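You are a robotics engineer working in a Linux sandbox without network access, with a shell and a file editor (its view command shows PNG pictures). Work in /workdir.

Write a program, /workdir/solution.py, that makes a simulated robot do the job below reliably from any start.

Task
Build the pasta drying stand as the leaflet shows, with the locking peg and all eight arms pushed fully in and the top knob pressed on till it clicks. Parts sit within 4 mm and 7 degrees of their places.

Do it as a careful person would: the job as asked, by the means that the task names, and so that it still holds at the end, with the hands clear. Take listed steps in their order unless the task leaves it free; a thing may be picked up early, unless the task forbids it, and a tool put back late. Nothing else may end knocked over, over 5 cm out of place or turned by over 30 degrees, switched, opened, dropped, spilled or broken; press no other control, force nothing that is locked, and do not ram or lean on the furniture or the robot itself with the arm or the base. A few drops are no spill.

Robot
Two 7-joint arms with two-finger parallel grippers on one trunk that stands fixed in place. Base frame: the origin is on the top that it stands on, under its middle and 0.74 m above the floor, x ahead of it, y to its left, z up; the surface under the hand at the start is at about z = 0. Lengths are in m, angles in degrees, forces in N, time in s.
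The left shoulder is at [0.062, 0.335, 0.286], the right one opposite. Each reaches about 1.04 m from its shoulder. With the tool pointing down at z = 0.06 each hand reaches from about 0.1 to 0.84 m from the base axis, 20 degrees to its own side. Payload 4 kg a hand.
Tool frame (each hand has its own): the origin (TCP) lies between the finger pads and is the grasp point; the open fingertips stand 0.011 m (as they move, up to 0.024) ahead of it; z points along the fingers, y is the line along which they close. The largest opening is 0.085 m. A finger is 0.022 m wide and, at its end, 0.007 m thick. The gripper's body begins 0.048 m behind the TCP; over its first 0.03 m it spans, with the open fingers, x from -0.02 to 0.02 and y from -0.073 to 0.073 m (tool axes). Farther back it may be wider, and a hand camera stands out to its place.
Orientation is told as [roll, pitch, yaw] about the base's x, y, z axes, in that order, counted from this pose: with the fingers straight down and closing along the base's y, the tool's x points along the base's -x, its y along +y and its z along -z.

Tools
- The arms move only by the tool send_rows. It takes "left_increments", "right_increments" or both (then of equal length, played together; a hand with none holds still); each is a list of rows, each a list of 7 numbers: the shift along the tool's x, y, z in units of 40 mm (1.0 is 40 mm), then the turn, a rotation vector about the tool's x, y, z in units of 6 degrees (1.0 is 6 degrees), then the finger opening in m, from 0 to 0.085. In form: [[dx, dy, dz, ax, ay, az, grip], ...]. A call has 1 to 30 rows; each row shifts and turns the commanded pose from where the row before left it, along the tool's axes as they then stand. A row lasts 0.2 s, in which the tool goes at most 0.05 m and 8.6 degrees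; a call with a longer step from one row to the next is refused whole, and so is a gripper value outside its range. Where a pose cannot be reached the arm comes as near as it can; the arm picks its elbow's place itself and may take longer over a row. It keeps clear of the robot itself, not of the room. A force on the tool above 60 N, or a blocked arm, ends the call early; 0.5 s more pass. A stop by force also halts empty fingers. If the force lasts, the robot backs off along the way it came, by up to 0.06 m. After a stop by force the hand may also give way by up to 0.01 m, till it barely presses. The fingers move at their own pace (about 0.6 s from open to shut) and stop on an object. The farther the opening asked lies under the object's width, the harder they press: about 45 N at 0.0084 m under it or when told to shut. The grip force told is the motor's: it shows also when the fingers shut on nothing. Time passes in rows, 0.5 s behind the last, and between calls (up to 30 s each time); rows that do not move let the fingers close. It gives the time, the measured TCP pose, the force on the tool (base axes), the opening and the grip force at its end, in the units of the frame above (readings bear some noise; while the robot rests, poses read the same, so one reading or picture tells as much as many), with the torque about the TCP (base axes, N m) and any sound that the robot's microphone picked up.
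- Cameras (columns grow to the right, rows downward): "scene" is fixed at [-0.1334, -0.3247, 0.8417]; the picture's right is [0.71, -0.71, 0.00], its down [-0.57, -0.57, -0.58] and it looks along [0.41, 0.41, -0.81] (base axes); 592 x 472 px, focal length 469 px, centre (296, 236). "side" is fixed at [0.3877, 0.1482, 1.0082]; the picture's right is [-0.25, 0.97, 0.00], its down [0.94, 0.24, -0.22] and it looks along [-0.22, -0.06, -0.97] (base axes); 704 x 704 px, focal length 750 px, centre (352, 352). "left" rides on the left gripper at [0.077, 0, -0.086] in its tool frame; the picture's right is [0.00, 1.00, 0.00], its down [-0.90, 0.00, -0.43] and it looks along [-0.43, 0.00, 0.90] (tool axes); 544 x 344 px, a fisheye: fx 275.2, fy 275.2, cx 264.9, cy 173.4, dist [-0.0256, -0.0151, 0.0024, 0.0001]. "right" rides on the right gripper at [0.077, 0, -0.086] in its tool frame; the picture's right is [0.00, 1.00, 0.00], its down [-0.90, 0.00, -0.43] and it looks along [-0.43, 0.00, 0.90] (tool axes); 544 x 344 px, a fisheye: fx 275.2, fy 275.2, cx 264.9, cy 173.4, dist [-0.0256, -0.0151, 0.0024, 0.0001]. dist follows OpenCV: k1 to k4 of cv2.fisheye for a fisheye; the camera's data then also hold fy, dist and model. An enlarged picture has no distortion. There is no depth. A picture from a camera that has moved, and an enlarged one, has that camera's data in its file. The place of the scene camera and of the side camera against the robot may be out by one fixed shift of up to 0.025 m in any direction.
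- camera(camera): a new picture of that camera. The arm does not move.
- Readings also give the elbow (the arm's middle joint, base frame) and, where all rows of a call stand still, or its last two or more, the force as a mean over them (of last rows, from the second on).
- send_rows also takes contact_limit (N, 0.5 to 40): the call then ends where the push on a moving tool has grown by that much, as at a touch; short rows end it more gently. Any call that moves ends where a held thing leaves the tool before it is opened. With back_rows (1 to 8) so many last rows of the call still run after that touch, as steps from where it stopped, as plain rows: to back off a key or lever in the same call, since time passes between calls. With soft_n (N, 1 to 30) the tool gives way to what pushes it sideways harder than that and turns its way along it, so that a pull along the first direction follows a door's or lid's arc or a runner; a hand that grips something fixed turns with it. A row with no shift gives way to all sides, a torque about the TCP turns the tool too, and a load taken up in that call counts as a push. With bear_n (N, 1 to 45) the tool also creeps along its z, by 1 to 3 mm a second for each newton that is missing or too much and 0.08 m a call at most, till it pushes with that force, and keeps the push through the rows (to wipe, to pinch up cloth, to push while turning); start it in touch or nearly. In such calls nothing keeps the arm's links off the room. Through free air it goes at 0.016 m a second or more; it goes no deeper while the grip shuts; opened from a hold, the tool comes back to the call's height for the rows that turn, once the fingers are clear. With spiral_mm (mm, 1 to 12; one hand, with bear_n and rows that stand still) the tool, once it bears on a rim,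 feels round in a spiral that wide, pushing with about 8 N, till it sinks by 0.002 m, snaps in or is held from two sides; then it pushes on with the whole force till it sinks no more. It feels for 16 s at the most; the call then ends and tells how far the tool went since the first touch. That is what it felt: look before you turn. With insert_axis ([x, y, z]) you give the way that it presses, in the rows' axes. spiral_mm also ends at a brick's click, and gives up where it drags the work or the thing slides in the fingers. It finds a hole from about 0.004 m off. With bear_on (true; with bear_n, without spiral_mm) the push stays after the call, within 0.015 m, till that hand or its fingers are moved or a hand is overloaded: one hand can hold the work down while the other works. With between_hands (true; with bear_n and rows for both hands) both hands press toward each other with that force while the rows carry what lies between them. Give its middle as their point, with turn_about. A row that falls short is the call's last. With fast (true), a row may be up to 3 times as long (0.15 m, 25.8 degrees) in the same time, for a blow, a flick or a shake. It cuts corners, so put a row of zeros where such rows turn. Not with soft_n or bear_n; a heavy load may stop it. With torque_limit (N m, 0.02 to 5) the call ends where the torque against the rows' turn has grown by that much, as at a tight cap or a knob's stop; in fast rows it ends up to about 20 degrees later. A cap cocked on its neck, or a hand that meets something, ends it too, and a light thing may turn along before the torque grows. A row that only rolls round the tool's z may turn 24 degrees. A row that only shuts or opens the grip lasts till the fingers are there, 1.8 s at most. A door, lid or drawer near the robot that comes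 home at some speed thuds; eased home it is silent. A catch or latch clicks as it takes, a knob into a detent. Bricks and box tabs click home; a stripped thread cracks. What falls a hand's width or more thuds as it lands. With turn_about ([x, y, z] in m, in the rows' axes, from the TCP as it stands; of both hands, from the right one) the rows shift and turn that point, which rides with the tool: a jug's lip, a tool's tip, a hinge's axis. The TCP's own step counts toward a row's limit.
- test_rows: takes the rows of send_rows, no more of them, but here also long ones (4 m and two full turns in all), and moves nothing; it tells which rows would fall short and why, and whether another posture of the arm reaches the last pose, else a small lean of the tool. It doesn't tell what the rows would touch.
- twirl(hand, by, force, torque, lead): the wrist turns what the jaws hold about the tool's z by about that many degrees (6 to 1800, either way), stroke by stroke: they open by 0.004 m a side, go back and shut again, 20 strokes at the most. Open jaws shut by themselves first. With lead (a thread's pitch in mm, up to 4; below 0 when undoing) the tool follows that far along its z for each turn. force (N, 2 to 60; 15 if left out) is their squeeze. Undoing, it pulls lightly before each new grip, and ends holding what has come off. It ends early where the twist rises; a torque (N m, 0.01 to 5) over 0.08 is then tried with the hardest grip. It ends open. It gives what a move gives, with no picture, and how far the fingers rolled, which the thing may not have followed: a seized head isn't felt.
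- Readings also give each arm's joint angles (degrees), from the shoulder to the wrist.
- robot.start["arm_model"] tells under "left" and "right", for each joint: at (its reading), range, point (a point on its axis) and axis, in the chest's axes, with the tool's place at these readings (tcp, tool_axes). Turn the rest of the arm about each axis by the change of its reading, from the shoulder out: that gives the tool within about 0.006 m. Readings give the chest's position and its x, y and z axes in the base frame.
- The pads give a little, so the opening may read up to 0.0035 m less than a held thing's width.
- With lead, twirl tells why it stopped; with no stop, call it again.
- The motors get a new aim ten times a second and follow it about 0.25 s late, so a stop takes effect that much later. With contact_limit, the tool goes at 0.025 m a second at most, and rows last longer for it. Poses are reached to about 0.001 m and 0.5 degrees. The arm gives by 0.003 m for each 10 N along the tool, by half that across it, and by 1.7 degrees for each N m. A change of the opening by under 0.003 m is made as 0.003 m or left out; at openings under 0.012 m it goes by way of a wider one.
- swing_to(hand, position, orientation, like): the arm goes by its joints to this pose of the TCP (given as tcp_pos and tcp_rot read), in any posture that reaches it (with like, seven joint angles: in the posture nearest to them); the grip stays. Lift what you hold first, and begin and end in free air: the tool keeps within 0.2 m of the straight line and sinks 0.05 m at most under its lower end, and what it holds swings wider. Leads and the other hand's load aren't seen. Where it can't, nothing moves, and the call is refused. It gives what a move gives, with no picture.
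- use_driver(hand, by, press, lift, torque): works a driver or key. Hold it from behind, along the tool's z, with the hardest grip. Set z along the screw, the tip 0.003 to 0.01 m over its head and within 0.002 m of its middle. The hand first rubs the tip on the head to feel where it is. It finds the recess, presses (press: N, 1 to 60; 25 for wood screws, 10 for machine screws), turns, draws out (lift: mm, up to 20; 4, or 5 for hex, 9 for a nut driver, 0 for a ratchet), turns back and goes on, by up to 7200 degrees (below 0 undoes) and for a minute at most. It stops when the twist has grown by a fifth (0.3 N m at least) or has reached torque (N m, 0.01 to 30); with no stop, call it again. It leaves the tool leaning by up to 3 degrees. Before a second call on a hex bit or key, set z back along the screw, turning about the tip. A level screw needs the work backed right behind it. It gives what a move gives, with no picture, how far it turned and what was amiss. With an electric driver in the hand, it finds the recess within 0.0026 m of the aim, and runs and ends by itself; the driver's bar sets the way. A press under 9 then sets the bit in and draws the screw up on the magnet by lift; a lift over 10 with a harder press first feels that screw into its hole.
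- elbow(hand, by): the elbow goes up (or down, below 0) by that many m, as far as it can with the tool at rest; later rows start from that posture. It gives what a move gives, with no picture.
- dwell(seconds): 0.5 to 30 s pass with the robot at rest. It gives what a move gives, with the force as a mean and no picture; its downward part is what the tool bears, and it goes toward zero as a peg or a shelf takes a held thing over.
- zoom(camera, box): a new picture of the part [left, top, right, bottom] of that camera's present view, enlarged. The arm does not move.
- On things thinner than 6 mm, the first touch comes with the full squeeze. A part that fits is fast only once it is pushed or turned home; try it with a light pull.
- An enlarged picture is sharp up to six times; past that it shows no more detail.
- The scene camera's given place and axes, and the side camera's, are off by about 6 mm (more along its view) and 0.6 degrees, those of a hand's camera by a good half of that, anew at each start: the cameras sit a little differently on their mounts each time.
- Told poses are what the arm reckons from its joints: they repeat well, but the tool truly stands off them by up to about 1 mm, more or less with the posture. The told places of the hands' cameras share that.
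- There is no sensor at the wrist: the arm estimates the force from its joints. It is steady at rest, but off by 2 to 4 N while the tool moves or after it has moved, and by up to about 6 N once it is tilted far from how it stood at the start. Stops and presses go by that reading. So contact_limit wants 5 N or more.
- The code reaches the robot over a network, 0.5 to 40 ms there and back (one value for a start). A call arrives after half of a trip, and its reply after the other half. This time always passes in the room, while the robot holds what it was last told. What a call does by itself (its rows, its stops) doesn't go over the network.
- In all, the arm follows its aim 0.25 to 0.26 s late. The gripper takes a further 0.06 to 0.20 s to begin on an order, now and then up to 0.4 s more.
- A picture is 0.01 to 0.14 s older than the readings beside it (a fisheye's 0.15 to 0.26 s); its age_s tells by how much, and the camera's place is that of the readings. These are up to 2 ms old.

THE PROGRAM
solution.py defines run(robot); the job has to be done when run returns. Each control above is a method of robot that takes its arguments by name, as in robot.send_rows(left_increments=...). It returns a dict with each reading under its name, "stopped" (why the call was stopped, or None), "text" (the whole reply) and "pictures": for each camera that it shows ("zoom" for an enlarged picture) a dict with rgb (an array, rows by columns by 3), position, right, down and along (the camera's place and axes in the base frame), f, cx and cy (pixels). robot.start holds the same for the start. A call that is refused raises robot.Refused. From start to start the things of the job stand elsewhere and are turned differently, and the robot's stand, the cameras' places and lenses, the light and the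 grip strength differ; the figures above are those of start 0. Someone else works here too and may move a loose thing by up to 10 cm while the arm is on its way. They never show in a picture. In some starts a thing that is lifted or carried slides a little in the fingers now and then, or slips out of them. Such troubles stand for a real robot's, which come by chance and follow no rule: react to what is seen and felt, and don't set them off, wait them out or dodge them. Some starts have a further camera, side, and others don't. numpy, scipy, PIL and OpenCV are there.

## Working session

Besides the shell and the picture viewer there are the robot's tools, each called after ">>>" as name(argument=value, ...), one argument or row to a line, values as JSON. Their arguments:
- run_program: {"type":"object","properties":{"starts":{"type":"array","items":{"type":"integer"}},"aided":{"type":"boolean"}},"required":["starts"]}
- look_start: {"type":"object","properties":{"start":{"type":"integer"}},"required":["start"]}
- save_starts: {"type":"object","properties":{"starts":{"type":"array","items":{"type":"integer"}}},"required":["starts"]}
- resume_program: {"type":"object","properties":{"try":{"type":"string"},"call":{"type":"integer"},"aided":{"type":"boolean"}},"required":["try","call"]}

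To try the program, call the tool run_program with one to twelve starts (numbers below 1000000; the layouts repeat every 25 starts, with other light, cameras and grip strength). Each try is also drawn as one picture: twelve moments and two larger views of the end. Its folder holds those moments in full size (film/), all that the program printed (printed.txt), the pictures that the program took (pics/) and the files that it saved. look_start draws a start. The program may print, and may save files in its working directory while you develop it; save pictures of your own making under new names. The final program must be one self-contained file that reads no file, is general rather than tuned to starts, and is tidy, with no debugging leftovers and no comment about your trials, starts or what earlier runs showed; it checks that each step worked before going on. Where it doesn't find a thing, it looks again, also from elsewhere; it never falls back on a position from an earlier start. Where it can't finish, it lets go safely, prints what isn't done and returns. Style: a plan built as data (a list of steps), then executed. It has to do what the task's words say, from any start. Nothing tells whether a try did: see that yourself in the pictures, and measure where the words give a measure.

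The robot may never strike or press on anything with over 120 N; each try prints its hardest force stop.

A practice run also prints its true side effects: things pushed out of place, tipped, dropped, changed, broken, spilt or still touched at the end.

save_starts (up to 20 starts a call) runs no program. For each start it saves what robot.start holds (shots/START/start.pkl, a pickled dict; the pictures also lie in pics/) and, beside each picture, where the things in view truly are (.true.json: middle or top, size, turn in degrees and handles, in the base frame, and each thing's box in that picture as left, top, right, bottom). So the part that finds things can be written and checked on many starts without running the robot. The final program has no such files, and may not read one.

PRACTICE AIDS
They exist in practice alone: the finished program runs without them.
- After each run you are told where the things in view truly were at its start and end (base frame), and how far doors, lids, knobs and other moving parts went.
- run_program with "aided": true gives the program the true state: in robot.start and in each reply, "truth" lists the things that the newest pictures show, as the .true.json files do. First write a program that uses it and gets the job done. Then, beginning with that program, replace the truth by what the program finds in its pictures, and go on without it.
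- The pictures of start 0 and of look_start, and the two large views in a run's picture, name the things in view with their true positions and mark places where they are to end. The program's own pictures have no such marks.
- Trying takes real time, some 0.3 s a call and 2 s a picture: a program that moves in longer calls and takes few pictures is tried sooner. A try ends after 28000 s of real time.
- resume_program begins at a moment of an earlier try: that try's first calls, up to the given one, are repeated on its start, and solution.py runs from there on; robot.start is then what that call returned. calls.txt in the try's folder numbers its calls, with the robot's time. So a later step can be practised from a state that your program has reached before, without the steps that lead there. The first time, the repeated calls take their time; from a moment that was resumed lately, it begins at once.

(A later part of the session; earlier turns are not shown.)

```bash
cd /workdir && ls && wc -l src/* && cat dev/mk.sh && cat dev/hooks.py && ls runs | tail -20
```

```text
__pycache__
dev
pics
runs
shots
solution.py
src
start0
   93 src/a_geom.py
   82 src/b_boxes.py
  122 src/c_shapes.py
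  185 src/c_z_parts.py
   50 src/d_chain.py
  280 src/e_view.py
  115 src/f_arm.py
  231 src/g_cell.py
  220 src/h_scout.py
  177 src/i_plan.py
  399 src/j_build.py
 1954 total
cd /workdir; if [ "$1" = final ]; then cat src/*.py > solution.py; else cat src/*.py dev/hooks.py $1 > solution.py; fi; python3 -c "exec(open('/workdir/solution.py').read().replace(\"open('log.txt','w')\",'None'))"; wc -l solution.py


# ================= development hooks
import pickle,time as _time,traceback
np.set_printoptions(precision=2,suppress=True,linewidth=200)
_KN={'marble base':'marble base','tall post':'tall post','short post':'short post','square hub':'hub','top knob':'top knob','noodle wand':'noodle wand','drying arm':'drying arm','locking peg':'locking peg'}
_LOG=open('log.txt','w'); _S=dict(n=0,truth=[],t=0,cell=None,m=0)
def log(*a): print('[%d %.0fs]'%(_S['n'],_S['t']),*a,file=_LOG,flush=True)
class _Robot:
    def __init__(s,r): s._r=r; s.start=r.start; s.Refused=r.Refused; s._rec=open('replies.pkl','wb'); pickle.dump(s._slim(r.start),s._rec)
    def _slim(s,d):
        d=dict(d); d['pictures']={k:dict(p,rgb=cv2.imencode('.png',p['rgb'])[1]) for k,p in (d.get('pictures') or {}).items()}; return d
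    def __getattr__(s,name):
        def call(**kw):
            _S['n']+=1
            try: r=getattr(s._r,name)(**kw)
            except s.Refused as e: log('REFUSED',name,e); pickle.dump((name,kw,str(e)),s._rec); raise
            pickle.dump((name,kw,s._slim(r)),s._rec); s._rec.flush()
            _S['t']=r.get('time_s',_S['t'])
            if r.get('truth'): _S['truth']=r['truth']
            nk={k:r[k] for k in set(r)-_S.setdefault('keys',set(r)|{'stopped','truth'}) if 'allow a turn' not in k and 'mean force' not in k and not k.startswith('stopped')}
            if name=='send_rows' and nk: log('NEW KEYS',nk)
            extra=[x for x in r['text'].split('\n') if x.strip() and not x.startswith(('left_','right_','chest','time_s','left joints','right joints'))] if name not in('zoom','camera') else []
            h='left' if 'left_increments' in kw or kw.get('hand')=='left' else 'right'
            if extra or name=='swing_to' or 'contact_limit' in kw or 'bear_n' in kw: log('   ',name,h,{k:v for k,v in kw.items() if k in('contact_limit','bear_n')},r.get(h+'_tcp_pos'),'F',r.get(h+'_wrist_force'),'op',r.get(h+'_opening'),' '.join(extra)[:260])
            return r
        return call
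_measure=measure
def measure(views,shape,pose,prior,cover=Boxes()):
    out=_measure(views,shape,pose,prior,cover); d=to_twist(inverse(pose)@out[0]); c=carry(out[0],shape.middle)
    name=next((k.name for k in globals().values() if isinstance(k,Kind) and k.shape is shape),'group%d'%len(shape.solids))
    tr=[t for t in _S['truth'] if _KN.get(t['name'])==name]; e=''
    if tr: t=min(tr,key=lambda t:np.linalg.norm(c-t['centre'])); e='err %s tilt %s'%(((c-t['centre'])*1e3).round(1),t['tilt'])
    log('  measure',name,len(views),'sup %.2f'%out[2],'d',(d[:3]*1e3).round(1),np.degrees(d[3:]).round(1),'sd',(np.sqrt(np.diag(out[1])[:3])*1e3).round(1),e)
    return out
def _trace(cls,name,show=lambda s,a,r:''):
    f=getattr(cls,name,None)
    if f is None: return
    def g(s,*a,**k):
        t=_time.process_time(); _S['cell']=s
        r=f(s,*a,**k)
        log(name,show(s,a,r),'cpu %.1f'%(_time.process_time()-t)); return r
    setattr(cls,name,g)
_trace(Scout,'calibrate',lambda s,a,r:(a[0],(lambda m:(m[:3]*1e3,np.degrees(m[3:])))(to_twist(inverse(s.arms[HANDS.index(a[0])].lens.pose)@s.arms[HANDS.index(a[0])].mount)),s.stand['base'].pose[:3,3]*1e3,round(heading(s.stand['base'].pose),1)))
_trace(Scout,'find',lambda s,a,r:(a[0][-1][0].name,r,s.things[-1].middle*1e3 if r else '',round(heading(s.things[-1].pose)) if r else ''))
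_T=Trouble.__init__
def _tinit(s,*a): Exception.__init__(s,*a); log('TROUBLE',*a)
Trouble.__init__=_tinit
Slip.__init__=_tinit
_print=print
def print(*a,**k):
    if not k: a=[str(x)[:90] if str(x).startswith('not done') else x for x in a]
    _print(*a,**k)
_trace(Scout,'find_cross_hole',lambda s,a,r:(r,round(heading(a[1].pose))))
_trace(Builder,'plan',lambda s,a,r:(a[0].name,(r[0].middle*1e3).round(),r[1].grasp and (r[1].grasp.arm.name,'grip',(a[0].kind.grips+a[0].kind.spares).index(r[1].grasp.grip),'tilt %.0f'%tilt(r[1].tool),'cost %.1f'%r[1].cost),None if r[2] is None else r[2][:3,3]))
_trace(Builder,'rake',lambda s,a,r:a[0].middle*1e3)
for _n in('set_down','relocate','press','find_stand','put_aside'): _trace(Builder,_n,lambda s,a,r:(getattr(a[0],'name','') if a else '',r if isinstance(r,(bool,np.bool_)) else ''))
def _true_out(s,step,thing):
    c=thing.middle; tr=[t for t in _S['truth'] if _KN.get(t['name'])==thing.kind.name]; host=s.stand[step.host]; th=[t for t in _S['truth'] if _KN.get(t['name'])==host.kind.name]
    if not tr or not th: return '?'
    t=min(tr,key=lambda t:np.linalg.norm(c-t['centre'])); h=min(th,key=lambda t:np.linalg.norm(host.middle-t['centre'])); seat=s.seat(step)
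    return '%.1f'%((np.array(t['centre'])-h['centre']-(carry(seat,thing.kind.shape.middle)-host.middle))@seat[:3,2]*1e3)
_trace(Builder,'sunk',lambda s,a,r:('%.1f of %.1f'%(r*1e3,a[0].depth),'true out',_true_out(s,a[0],s.held.thing)))
_trace(Builder,'look_over',lambda s,a,r:(a[0].name,s.offset(a[0],s.stand[a[0].name])*1e3,'true out',_true_out(s,a[0],s.stand[a[0].name]),'yaw %.1f'%heading(inverse(s.stand['base'].pose)@s.stand[a[0].host if a[0].level else a[0].name].pose)))
_KINDS=[k for k in list(globals().values()) if isinstance(k,Kind)]
def _save(b,name):
    st=dict(b.robot.start); st['pictures']={k:dict(p,rgb=p['rgb'].shape) for k,p in st['pictures'].items() if k in HANDS}; st.pop('truth',0); st.pop('text',0)
    d=dict(start=st,n=_S['n'],task=name,mounts=[a.mount for a in b.arms],openings=[a.opening for a in b.arms],readings={k:v for k,v in b.readings.items() if k not in('pictures','truth')},
      things=[(t.kind.name,t.pose,t.lost,t.meant and t.meant.name,t.step and t.step.name) for t in b.things])
    pickle.dump(d,open('state_%03d_%s.pkl'%(_S['n'],name.replace(' the ',' ').replace(' ','_')),'wb'))
def _load(robot,d):
    st=d['start']; st['pictures']={k:dict(p,rgb=np.zeros(p['rgb'],np.uint8)) for k,p in st['pictures'].items()}; robot.start=st
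    b=Builder(robot); b.readings.update(d['readings']); b.unexplored=Boxes(); _S['n']=d['n']
    for a,m,o in zip(b.arms,d['mounts'],d['openings']): a.mount,a.opening=m,o
    b.things=[Thing(next(k for k in _KINDS if k.name==n),p,l,STEPS.get(m),STEPS.get(s)) for n,p,l,m,s in d['things']]
    b.fixtures+=BEHIND_LEAFLET.at(shift(next(t for t in b.things if t.kind is LEAFLET).pose[0,3]))
    b.stand={'base':b.things[0],**{n:t for n in STEPS for t in b.things if t.step is STEPS[n]}}
    return b
_carry_out=carry_out
def carry_out(b,task,*a):
    _S['cell']=b
    if task.startswith(('fit','check','keep the top')): _save(b,task)
    log('=====',task)
    if task.replace(' the ',' ')==_S.get('stop'): raise SystemExit
    return _carry_out(b,task,*a)
_run=run
def run(robot):
    t=_time.time(); r=_Robot(robot)
    if 'STATE' in globals():
        d=pickle.loads(STATE); b=_load(r,d); globals()['Builder']=lambda robot:b
        del PLAN[:[p[0] for p in PLAN].index(d.get('task','fit the lower arm 1'))]
    try: _run(r)
    except SystemExit: pass
    except BaseException: log(traceback.format_exc()); print(traceback.format_exc()[-300:])
    print('calls',_S['n'],'real %.0f cpu %.0f'%(_time.time()-t,_time.process_time()))
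# deliberate drops, to test the recovery
_follow=Arm.follow
def _dropping(arm,poses,**o):
    c=_S['cell']; D=_S.get('drops',{}); task=_S.get('task','')
    if c is None or not c.holds(arm) or task not in D or o: _S['mv']=0; return _follow(arm,poses,**o)
    _S['mv']=_S.get('mv',0)+1; k,f=D[task]
    if _S['mv']<k: return _follow(arm,poses,**o)
    del D[task]; i=int(f*(len(poses)-1))+1; _follow(arm,poses[:i]); log('DROP',task,(k,f),c.held.thing.kind.name,(carry(arm.pose@c.held.hold,c.held.thing.kind.shape.middle)*1e3).round())
    arm.opening=min(.085,c.held.grip.width*MM+.006); _follow(arm,(straight(arm.pose,poses[min(i+1,len(poses)-1)],.02)*1+[None]*0)[:3]); _follow(arm,[arm.pose]*2); arm.opening=0.0; _follow(arm,[arm.pose]*4)
    log('  TRUTH',[(t['centre'],t['yaw'],t['tilt'],t['foot_top_z']) for t in _S['truth'] if _KN.get(t['name'])==c.held.thing.kind.name and not any(np.linalg.norm(o.middle-t['centre'])<.005 for o in c.things if o is not c.held.thing)])
Arm.follow=_dropping
_carry_out2=carry_out
def carry_out(b,task,*a):
    _S['task']=task
    if 'pdrop' in _S and 'drops' not in _S:
        g=np.random.default_rng(int(abs(b.things[0].pose[0,3])*1e6)) if b.things else None
        if g: _S['drops']={p[0]:(int(g.choice([1,2,2,2,3])),round(float(g.random()),2)) for p in PLAN if p[0].startswith('fit') and g.random()<_S['pdrop'](p[0])}; log('DROPS',_S['drops'])
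    ok=_carry_out2(b,task,*a)
    if not ok and 'drops' in _S and any(w in task for w in(' arm','wand','knob','peg')) and not b.held:
        log('SKIPPED',task); print('DEV SKIP',task); b.things=[t for t in b.things if not t.lost]; PLAN[:]=[p for p in PLAN if p[0]!=task.replace('fit','check') or p[0]==task]; return True
    return ok
_trace(Scout,'whereabouts',lambda s,a,r:[(carry(p,a[0].kind.shape.middle)*1e3).round().tolist() for p in r[:5]])
017_start7
017_start8
018_start7
019_start7
020_start7
020_start8
021_start7
021_start8
022_start0
022_start1
022_start10
022_start2
023_start1
023_start10
023_start2
023_start3
024_start4
024_start5
025_start6
025_start9
```

```bash
cd /workdir && cat src/a_geom.py src/b_boxes.py src/c_shapes.py src/c_z_parts.py
```

```text
"""Builds the pasta drying stand with two arms, guided by the hand cameras."""
import contextlib
import functools
import itertools
from dataclasses import dataclass, field

import cv2
import numpy as np
from scipy.linalg import block_diag
from scipy.spatial.transform import Rotation

MM = 0.001
HANDS = ("left", "right")


class Trouble(Exception):
    """A step did not go as it should."""


class Slip(Exception):
    """The held thing has left the fingers."""


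# ---------------------------------------------------------------- poses

def frame(position=(0, 0, 0), rotation=None):
    pose = np.eye(4)
    pose[:3, 3] = position
    if rotation is not None:
        pose[:3, :3] = rotation
    return pose


def shift(x=0.0, y=0.0, z=0.0):
    return frame((x, y, z))


def turn(axis, degrees):
    i, j = {"x": (1, 2), "y": (2, 0), "z": (0, 1)}[axis]
    cos, sin = np.cos(np.radians(degrees)), np.sin(np.radians(degrees))
    pose = np.eye(4)
    pose[i, i], pose[i, j], pose[j, i], pose[j, j] = cos, -sin, sin, cos
    return pose


def inverse(pose):
    return np.linalg.inv(pose)


def carry(pose, points):
    return np.asarray(points, float) @ pose[:3, :3].T + pose[:3, 3]


def from_twist(twist):
    return frame(twist[:3], cv2.Rodrigues(np.array(twist[3:], float))[0])


def to_twist(pose):
    return np.r_[pose[:3, 3], Rotation.from_matrix(pose[:3, :3]).as_rotvec()]


def apart(a, b):
    """The distance (m) and the angle (degrees) between two poses."""
    twist = to_twist(inverse(a) @ b)
    return np.linalg.norm(twist[:3]), np.degrees(np.linalg.norm(twist[3:]))


def heading(pose):
    return np.degrees(np.arctan2(pose[1, 0], pose[0, 0]))


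def wrap(degrees, period=360):
    return (degrees + period / 2) % period - period / 2


def unit(vectors):
    return vectors / np.maximum(np.linalg.norm(vectors, axis=-1, keepdims=True), 1e-12)


def standing(x, y, yaw=0.0, z=0.0):
    return shift(x, y, z) @ turn("z", yaw)


def levelled(pose):
    return standing(*pose[:2, 3], heading(pose))


DOWN = turn("y", 180)


def pointing_down(position, yaw, pitch=0.0):
    """A tool pose; a positive pitch leans the wrist away from the camera's side."""
    return frame(position) @ turn("z", yaw) @ turn("y", pitch) @ DOWN


# ---------------------------------------------------------------- boxes, for clearance and for sight lines

class Boxes:
    """Oriented boxes, each a pose and three half sizes."""

    def __init__(self, poses=(), halves=()):
        self.poses, self.halves = np.reshape(poses, (-1, 4, 4)), np.reshape(halves, (-1, 3))

    @staticmethod
    def spanning(*spans):
        """Boxes from (x from, x to, y from, y to, z from, z to) in mm."""
        ends = np.reshape(spans, (-1, 3, 2)) * MM
        return Boxes([frame(middle) for middle in ends.mean(2)], np.abs(np.diff(ends)) / 2)

    @staticmethod
    def beam(start, end, radius):
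        along = unit(end - start)
        across = unit(np.cross(along, [1e-6, 0, 1]))
        return Boxes(frame((start + end) / 2, np.c_[across, np.cross(along, across), along]),
                     (radius, radius, np.linalg.norm(end - start) / 2 + radius / 2))

    def __add__(self, other):
        return Boxes(np.r_[self.poses, other.poses], np.r_[self.halves, other.halves])

    def __getitem__(self, index):
        return Boxes(self.poses[index], self.halves[index])

    def at(self, pose):
        return Boxes(pose @ self.poses, self.halves)

    def grown(self, margin):
        return Boxes(self.poses, self.halves + margin)

    def corners(self):
        signs = np.array(list(itertools.product((-1, 1), repeat=3)))
        return (signs * self.halves[:, None]) @ self.poses[:, :3, :3].transpose(0, 2, 1) + self.poses[:, None, :3, 3]

    def lowest(self):
        return self.corners()[..., 2].min()

    def gap(self, other, enough=0.06):
        """The least distance to other boxes by separating axes; below zero where they overlap."""
        offsets = other.poses[None, :, :3, 3] - self.poses[:, None, :3, 3]
        rough = np.abs(np.einsum("nmi,mij->nmj", offsets, other.poses[:, :3, :3])) - other.halves
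        mine, theirs = np.nonzero(rough.max(2) - np.linalg.norm(self.halves, axis=1)[:, None] < enough)
        if not len(mine):
            return enough
        a, b = self.poses[mine, :3, :3].transpose(0, 2, 1), other.poses[theirs, :3, :3].transpose(0, 2, 1)
        axes = np.concatenate([a, b, unit(np.cross(a[:, :, None], b[:, None]).reshape(-1, 9, 3))], axis=1)
        spans = np.concatenate([a * self.halves[mine, :, None], b * other.halves[theirs, :, None]], axis=1)
        gaps = np.abs(axes @ offsets[mine, theirs, :, None])[..., 0] - np.abs(axes @ spans.transpose(0, 2, 1)).sum(2)
        return min(enough, np.where(np.abs(axes).sum(2) > 0.5, gaps, -1).max(1).min())

    def crossed(self, points, eye):
        """For each box and point: whether the box lies between the point and the eye."""
        rotations, middles = self.poses[:, :3, :3], self.poses[:, None, :3, 3]
        start = (points - middles) @ rotations
        rate = (eye - middles) @ rotations - start
        rate[np.abs(rate) < 1e-12] = 1e-12
        reach = np.sign(rate) * (self.halves[:, None] - 0.0004)
        enter, leave = ((-reach - start) / rate).max(2), ((reach - start) / rate).min(2)
        return np.maximum(enter, 0) < np.minimum(leave, 1)


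WRIST = Boxes.spanning((-37, 37, -37, 37, -260, -100), (-55, -29, -19, 19, -125, -83), (40, 103, -22, 22, -122, -84),
                       (38, 86, -46, 46, -170, -137), (-45, 45, -45, 45, -355, -260))


def fingertip(opening):
    """How far the fingertips stand ahead of the grasp point."""
    return np.interp(opening, (0, 0.03, 0.06, 0.085), (0.0245, 0.0238, 0.019, 0.011))


@functools.lru_cache(maxsize=None)
def jaws(opening):
    """The fingers and the palm in the tool's frame."""
    half, tip = opening / MM / 2, fingertip(opening) / MM
    finger = np.array([(-11, 11, half, half + 7, tip - 40, tip), (-11, 11, half + 7, half + 14, tip - 42, tip - 6),
                       (-19, 19, half, half + 35, -55, tip - 41)])
    return Boxes.spanning(*finger, *finger * (1, 1, -1, -1, 1, 1), (-19, 19, -74, 74, -100, -55))


# ---------------------------------------------------------------- solids
# Each has a pose on its part, a colour, a box round it, points of its skin with their normals,
# and edges(eye): points on the edges seen from an eye, with the edges' directions.

class Block:
    """A box with rounded edges, standing on the origin of its pose. Sizes in mm."""

    def __init__(self, size, colour, pose=np.eye(4), bevel=0.6):
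        half, self.bevel = np.array(size) * MM / 2, bevel * MM
        self.pose, self.colour, self.box = pose @ shift(z=half[2]), colour, Boxes(np.eye(4), half)
        samples, skin, axes = [], [], np.eye(3)
        for axis, a, b in itertools.product(range(3), (-1, 1), (-1, 1)):
            one, two = a * axes[(axis + 1) % 3], b * axes[(axis + 2) % 3]
            for t in np.linspace(-0.85, 0.85, int(np.clip(half[axis] / 0.002, 5, 20))):
                samples.append(((one + two) * (half - self.bevel) + axes[axis] * t * half, axes[axis], one, two))
            for t in np.linspace(-0.7, 0.7, 2 + int(half[axis] / 0.025)):
                skin += [((normal + axes[axis] * t) * half + other * np.maximum(half - 0.003, 0), normal)
                         for normal, other in ((one, two), (two, one)) if np.abs(normal) @ half > 0.002]
        self.samples, self.skin = np.swapaxes(samples, 0, 1), np.swapaxes(skin, 0, 1)

    def edges(self, eye):
        points, along, first, second = self.samples
        sight = unit(eye - points)
        one, two = (first * sight).sum(1) > 0.02, (second * sight).sum(1) > 0.02
        outward = unit(np.cross(along, sight))
        outward *= np.sign((outward * (first + second)).sum(1))[:, None]
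        outward[one & two] = unit(first + second)[one & two]
        return (points + self.bevel * outward)[one | two], along[one | two]


class Turned:
    """A convex solid of revolution about the z of its pose, from (radius, height) pairs in mm."""

    def __init__(self, profile, colour, pose=np.eye(4)):
        self.pose, self.colour, self.profile = pose, colour, np.array(profile, float) * MM
        radius, low, high = self.profile[:, 0].max(), self.profile[0, 1], self.profile[-1, 1]
        self.box = Boxes(shift(z=(low + high) / 2), (radius, radius, (high - low) / 2))
        step = np.diff(self.profile, axis=0)
        self.slopes = np.r_[[[0, -1]], unit(np.c_[step[:, 1], -step[:, 0]]), [[0, 1]]]
        angles = np.linspace(0, 2 * np.pi, 24, endpoint=False)
        self.spokes = np.c_[np.cos(angles), np.sin(angles), 0 * angles]
        skin = [((0, 0, low), (0, 0, -1)), ((0, 0, high), (0, 0, 1))] * 2
        for height in np.linspace(low + 0.004, high - 0.004, 2 + int((high - low) / 0.03)):
            skin += [(spoke * np.interp(height, *self.profile.T[::-1]) + (0, 0, height), spoke)
                     for spoke in self.spokes[::3]]
        self.skin = np.swapaxes(skin, 0, 1)

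    def edges(self, eye):
        points, along = [], []
        for k, (radius, height) in enumerate(self.profile):
            ring = self.spokes * radius + [0, 0, height]
            below, above = (((self.spokes * slope[0] + [0, 0, slope[1]]) * (eye - ring)).sum(1) > 0
                            for slope in self.slopes[k:k + 2])
            seen = below | above if k in (0, len(self.profile) - 1) else below ^ above
            points.append(ring[seen])
            along.append(np.cross([0, 0, 1], self.spokes[seen]))
        for slope, low, high in zip(self.slopes[1:-1], self.profile, self.profile[1:]):
            cos = (low[0] - slope[1] * (eye[2] - low[1]) / slope[0]) / max(np.hypot(*eye[:2]), 1e-6)
            if high[1] - low[1] < 0.0025 or abs(cos) >= 1:
                continue
            count = int(np.clip((high[1] - low[1]) / 0.003, 3, 30))
            radius, height = np.linspace(low, high, count + 2)[1:-1].T
            for angle in np.arctan2(eye[1], eye[0]) + np.arccos(cos) * np.array([-1, 1]):
                spoke = np.array([np.cos(angle), np.sin(angle), 0])
                points.append(np.outer(radius, spoke) + np.outer(height, [0, 0, 1]))
                along.append(np.tile(spoke * -slope[1] + [0, 0, slope[0]], (count, 1)))
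        return np.concatenate(points), np.concatenate(along)


class Mouth:
    """The rim of a round or square hole that opens toward the z of its pose. Width in mm."""

    colour, box, skin = None, Boxes(), np.empty((2, 0, 3))

    def __init__(self, width, pose, square=False):
        self.pose = pose
        angles = np.repeat(np.arange(4) * np.pi / 2, 5) if square else np.arange(24) * np.pi / 12
        spokes = np.c_[np.cos(angles), np.sin(angles), 0 * angles]
        self.along = np.cross([0, 0, 1], spokes)
        aside = np.tile(np.linspace(-0.75, 0.75, 5), 4)[:, None] if square else 0
        self.points = (spokes + aside * self.along) * width * MM / 2

    def edges(self, eye):
        seen = unit(eye - self.points)[:, 2] > 0.25
        return self.points[seen], self.along[seen]


class Shape:
    """Solids that belong together, each with its pose in the shape's frame."""

    def __init__(self, *solids, members=()):
        self.solids = [(solid, solid.pose) for solid in solids]
        self.solids += [(solid, pose @ inner) for shape, pose in members for solid, inner in shape.solids]
        self.boxes = sum((solid.box.at(pose) for solid, pose in self.solids), Boxes())
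        self.owners = np.array([k for k, (solid, _) in enumerate(self.solids) if solid.colour is not None])
        corners = self.boxes.corners().reshape(-1, 3)
        self.middle = (corners.min(0) + corners.max(0)) / 2
        self.radius = np.linalg.norm(corners - self.middle, axis=1).max()

    def edges(self, eye):
        """Points and directions of the edges that the shape does not hide from the eye itself."""
        found = []
        for k, (solid, pose) in enumerate(self.solids):
            points, along = solid.edges(carry(inverse(pose), eye))
            found.append((carry(pose, points), along @ pose[:3, :3].T, np.full(len(points), k)))
        points, along, owners = map(np.concatenate, zip(*found))
        seen = ~(self.boxes.crossed(points, eye) & (self.owners[:, None] != owners)).any(0)
        return points[seen], along[seen]

    def flanks(self, rest):
        """For the shape at rest: points just inside and just outside its flanks, and their colours."""
        inside, outside, colours = [], [], []
        for solid, pose in self.solids:
            points, normals = carry(rest @ pose, solid.skin[0]), solid.skin[1] @ (rest @ pose)[:3, :3].T
            upright, normals = np.abs(normals[:, 2]) < 0.92, unit(normals * (1, 1, 0))
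            reach = max(0.004, 0.04 * self.radius) if solid.colour == WHITE else 0.004
            inside += list((points - 0.7 * reach * normals)[upright])
            outside += list((points + 1.1 * reach * normals)[upright])
            colours += [solid.colour] * upright.sum()
        return np.array(inside), np.array(outside), np.array(colours)


# ---------------------------------------------------------------- the parts
# A part's z runs up from the end that goes in first; x is square to its faces.

GREEN, WHITE, BEECH, WALNUT, RED, BLUE = range(6)


def up(height):
    return shift(z=height * MM)


def sideways(yaw, distance, height):
    """A frame whose z points outward, level, at a distance from the axis (mm)."""
    return turn("z", yaw) @ shift(distance * MM, 0, height * MM) @ turn("y", 90)


def lying(height, middle, roll=0, slope=0):
    """A part on its side, its axis at a height (mm) and its point at `middle` (mm) over the origin."""
    return up(height) @ turn("y", 90 - slope) @ up(-middle) @ turn("z", roll)


def turns(count):
    return [turn("z", 360 * k / count) for k in range(count)]


@dataclass
class Grip:
    """The pads close round the point at `height` on the axis, with the grasp point `back` behind it.

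    The part is `width` thick there and the fingers open by `spare` more (all mm). A lean of 0 comes
    from the part's top, one of 90 from its side; the first lean is the best, and a deep grip is better
    than one with the fingertips. A roll of 90 makes the fingers close along the axis.
    """

    height: float
    back: float
    width: float
    spare: float
    leans: tuple
    yaws: tuple = (0,)
    rolls: tuple = (0,)

    @property
    def opening(self):
        return (self.width + self.spare) * MM

    def holds(self):
        """Each way to take this grip, as the part's pose in the tool's frame, with what speaks against it."""
        return [(inverse(turn("z", yaw) @ up(self.height) @ turn("y", lean) @ DOWN @ up(-self.back) @ turn("z", roll)),
                 min(abs(lean - self.leans[0]) / 60, 1.5) + 0.4 * (self.back > 20))
                for lean, yaw, roll in itertools.product(self.leans, self.yaws, self.rolls)]


def tip_grips(heights, width):
    """Grips on a lying rod in which the lower corners of the fingertips reach just below its axis."""
    return tuple(Grip(height, 24.3 + 11 * np.tan(slant) - 4.2 / np.cos(slant), width, 9,
                      (90 - np.degrees(slant), 90 + np.degrees(slant)))
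                 for slant in np.radians((45, 30, 15, 5, 55)) for height in heights)


@dataclass(eq=False)
class Kind:
    """A sort of thing: its shape, its ways to rest on the table, its grips and the turns that leave it alike.

    The `spares` are grips that only serve to get it out of an awkward place, and the `shove` puts the
    shut fingers against its outer end.
    """

    name: str
    shape: Shape
    rests: list = field(default_factory=lambda: [np.eye(4)])
    grips: tuple = ()
    spares: tuple = ()
    alike: list = field(default_factory=lambda: turns(1))
    shove: Grip = None

    @property
    def round(self):
        return len(self.alike) > 8

    def propped(self):
        """The ways in which it may come to lie on something low, or leaning against that."""
        leaning = [turn("y", degrees) @ rest for rest in self.rests for degrees in (-24, -16, -8, 8, 16, 24)]
        return ([up(height) @ rest for rest in self.rests for height in (14.4, 24)]
                + [shift(z=-self.shape.boxes.at(pose).lowest()) @ pose for pose in leaning])

    def at_rest(self, pose):
        """The pose, or one that lies plainly on the table if that is nearly the same."""
        plain = [levelled(pose @ inverse(rest)) @ rest for rest in self.rests]
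        corners = self.shape.boxes.at(pose).corners()
        return next((near for near in plain if np.abs(self.shape.boxes.at(near).corners() - corners).max() < 0.004), pose)


CUP = shift(-0.052, -0.040)
UPRIGHT = (0, -15, 15, -30, 30, -45, 45)
ASLANT = (45, -45, 60, -60, 75, 90, 135)
ACROSS = (90, 80, 100, 70, 110, 60, 120, 50)
ANY_LEAN = (*range(90, 271, 15), *range(-75, 90, 15))

BASE = Kind("marble base", Shape(
    Block((150, 150, 21), WHITE, up(3), bevel=3), Block((18, 18, 44), WHITE, up(24), bevel=0.8),
    Turned([(9.3, 24), (9.3, 47), (8.3, 48)], BEECH, CUP), Mouth(10.8, CUP @ up(48)), Mouth(8.6, sideways(0, 9, 53))))
WAND = Kind(
    "noodle wand", Shape(Turned([(5, 0), (5, 79)], WALNUT), Turned([(7.2, 79), (7.2, 109), (5.6, 112)], BLUE)),
    [lying(5.9, 56, slope=1.6)],
    (Grip(96, 10, 14.4, 18, UPRIGHT), *tip_grips([88], 14.4)), tip_grips((20, 40, 60), 10), turns(24))
CROSS_HOLES = [Mouth(9.4, sideways(yaw, 19, 29)) for yaw in (0, 180)]
TALL_POST = Kind(
    "tall post", Shape(Block((38, 38, 125), BEECH), Block((16, 16, 48), BEECH, up(125)), *CROSS_HOLES),
    [np.eye(4), lying(19, 80), lying(19, 80, roll=90)],
    (Grip(149, 6, 16, 20, UPRIGHT, (0, 90)), Grip(85, 14, 38, 20, ASLANT, (0, 90))),
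    tuple(Grip(height, 20, 38, 10, ANY_LEAN, (0, 90)) for height in (45, 75, 105)), turns(2))
SHORT_POST = Kind(
    "short post", Shape(Block((34, 34, 46), BEECH), Block((16, 16, 27), BEECH, up(46) @ turn("z", 45)),
                        Turned([(5, 73), (5, 84.8), (3.8, 86)], BEECH)),
    [np.eye(4), lying(17, 35)],
    (Grip(34, 12, 34, 18, UPRIGHT), Grip(28, 15, 34, 18, ASLANT)), (Grip(28, 20, 34, 10, ANY_LEAN),), turns(4))
HUB = Kind(
    "hub", Shape(Block((58, 58, 28), WALNUT), Mouth(17, up(28), square=True), Mouth(17, DOWN, square=True),
                 *(Mouth(11, sideways(yaw, 29, 14)) for yaw in (0, 90, 180, 270))),
    [np.eye(4), lying(29, 14)],
    (Grip(18, 10, 58, 20, UPRIGHT), Grip(16, 10, 58, 10, UPRIGHT + ASLANT)), (Grip(18, 16, 58, 8, ANY_LEAN),),
    turns(4) + [pose @ up(28) @ DOWN for pose in turns(4)])
KNOB = Kind(
    "top knob", Shape(Turned([(14.2, 0), (14.2, 20), (6, 28)], RED)),
    [np.eye(4), lying(14.2, 12), up(28) @ DOWN],
    (Grip(13, 14, 28.4, 18, (0,)), Grip(13, 18, 28.4, 12, UPRIGHT + ASLANT)),
    (Grip(12, 20, 28.4, 9, ANY_LEAN), Grip(14, 19, 28, 10, (90,), rolls=(90, -90))),
    turns(24), Grip(28, 24.5, 0, 0, (0,)))
ARM = Kind(
    "drying arm", Shape(Turned([(3.5, 0), (5, 1.6), (5, 129)], BEECH),
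                        Turned([(5, 129), (7.2, 132.6), (7.2, 138), (4.3, 141)], RED)),
    [lying(6.1, 70.5, slope=0.9)],
    tuple(Grip(67, back, 10, 9, ACROSS) for back in (18, 20, 22)), tip_grips((20, 45, 70, 90, 112), 10),
    turns(24), Grip(152, 12, 0, 0, (90, -90)))
PEG = Kind(
    "locking peg", Shape(Turned([(2.7, 0), (4, 1.5), (4, 24)], WALNUT), Turned([(4.9, 24), (4.9, 92)], WALNUT),
                         Turned([(4.9, 92), (8.4, 96), (8.4, 102.2), (6.4, 104)], WALNUT)),
    [lying(6.2, 52, slope=2.5)],
    tuple(Grip(56, back, 9.6, 9, ACROSS) for back in (16, 20, 22)), tip_grips((42, 60, 76), 9.6),
    turns(24), Grip(115, 12, 0, 0, (90, -90)))
WAND_BLOCK = Kind("wand's block", Shape(Block((48, 48, 30), WALNUT)))
RACK = Kind("rack", Shape(
    Block((86, 290, 6), WALNUT), *(Block((8, 290, 10), WALNUT, shift(x, 0, 0.006)) for x in (-0.025, 0.025))))
LEAFLET = Kind("leaflet", Shape(Block((3, 420, 297), WHITE, shift(-0.063) @ turn("y", 25))))

# What stands on the table besides the base, in the order in which it is sought. Things that
# stand together at first form a group, each with its pose in it.
GROUPS = [
    [(LEAFLET, np.eye(4))],
    [(RACK, np.eye(4)), (PEG, shift(y=-0.128) @ turn("z", 180) @ lying(20.5, 52)),
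     *((ARM, shift(y=0.032 * k - 0.096) @ turn("z", 180) @ lying(20.5, 70.5)) for k in range(8))],
    [(WAND_BLOCK, np.eye(4)), (WAND, up(6))],
    *([(kind, np.eye(4))] for kind in (TALL_POST, KNOB, SHORT_POST, HUB, HUB))]


# ---------------------------------------------------------------- the plan

@dataclass(eq=False)
class Step:
    """Fits a part of a kind at `seat` on the part of an earlier step, by pushing it `depth` mm along its axis."""

    name: str
    kind: Kind
    host: str
    seat: np.ndarray
    depth: float
    clicks: bool = False

    @property
    def level(self):
        return abs(self.seat[2, 2]) < 0.5


STEPS = {step.name: step for step in [
    Step("wand", WAND, "base", CUP @ up(24), 24),
    Step("tall post", TALL_POST, "base", up(24), 44),
    Step("locking peg", PEG, "tall post", sideways(0, -4.7, 29), 23.7),
    Step("lower hub", HUB, "tall post", up(125), 48),
    *(Step(f"lower arm {k + 1}", ARM, "lower hub", sideways(90 * k, 10.6, 14), 18.4) for k in range(4)),
    Step("short post", SHORT_POST, "tall post", up(153), 20),
    Step("upper hub", HUB, "short post", up(46) @ turn("z", 45), 27),
    *(Step(f"upper arm {k + 1}", ARM, "upper hub", sideways(90 * k, 10.6, 14), 18.4) for k in range(4)),
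    Step("top knob", KNOB, "short post", up(74), 12, clicks=True)]}
```

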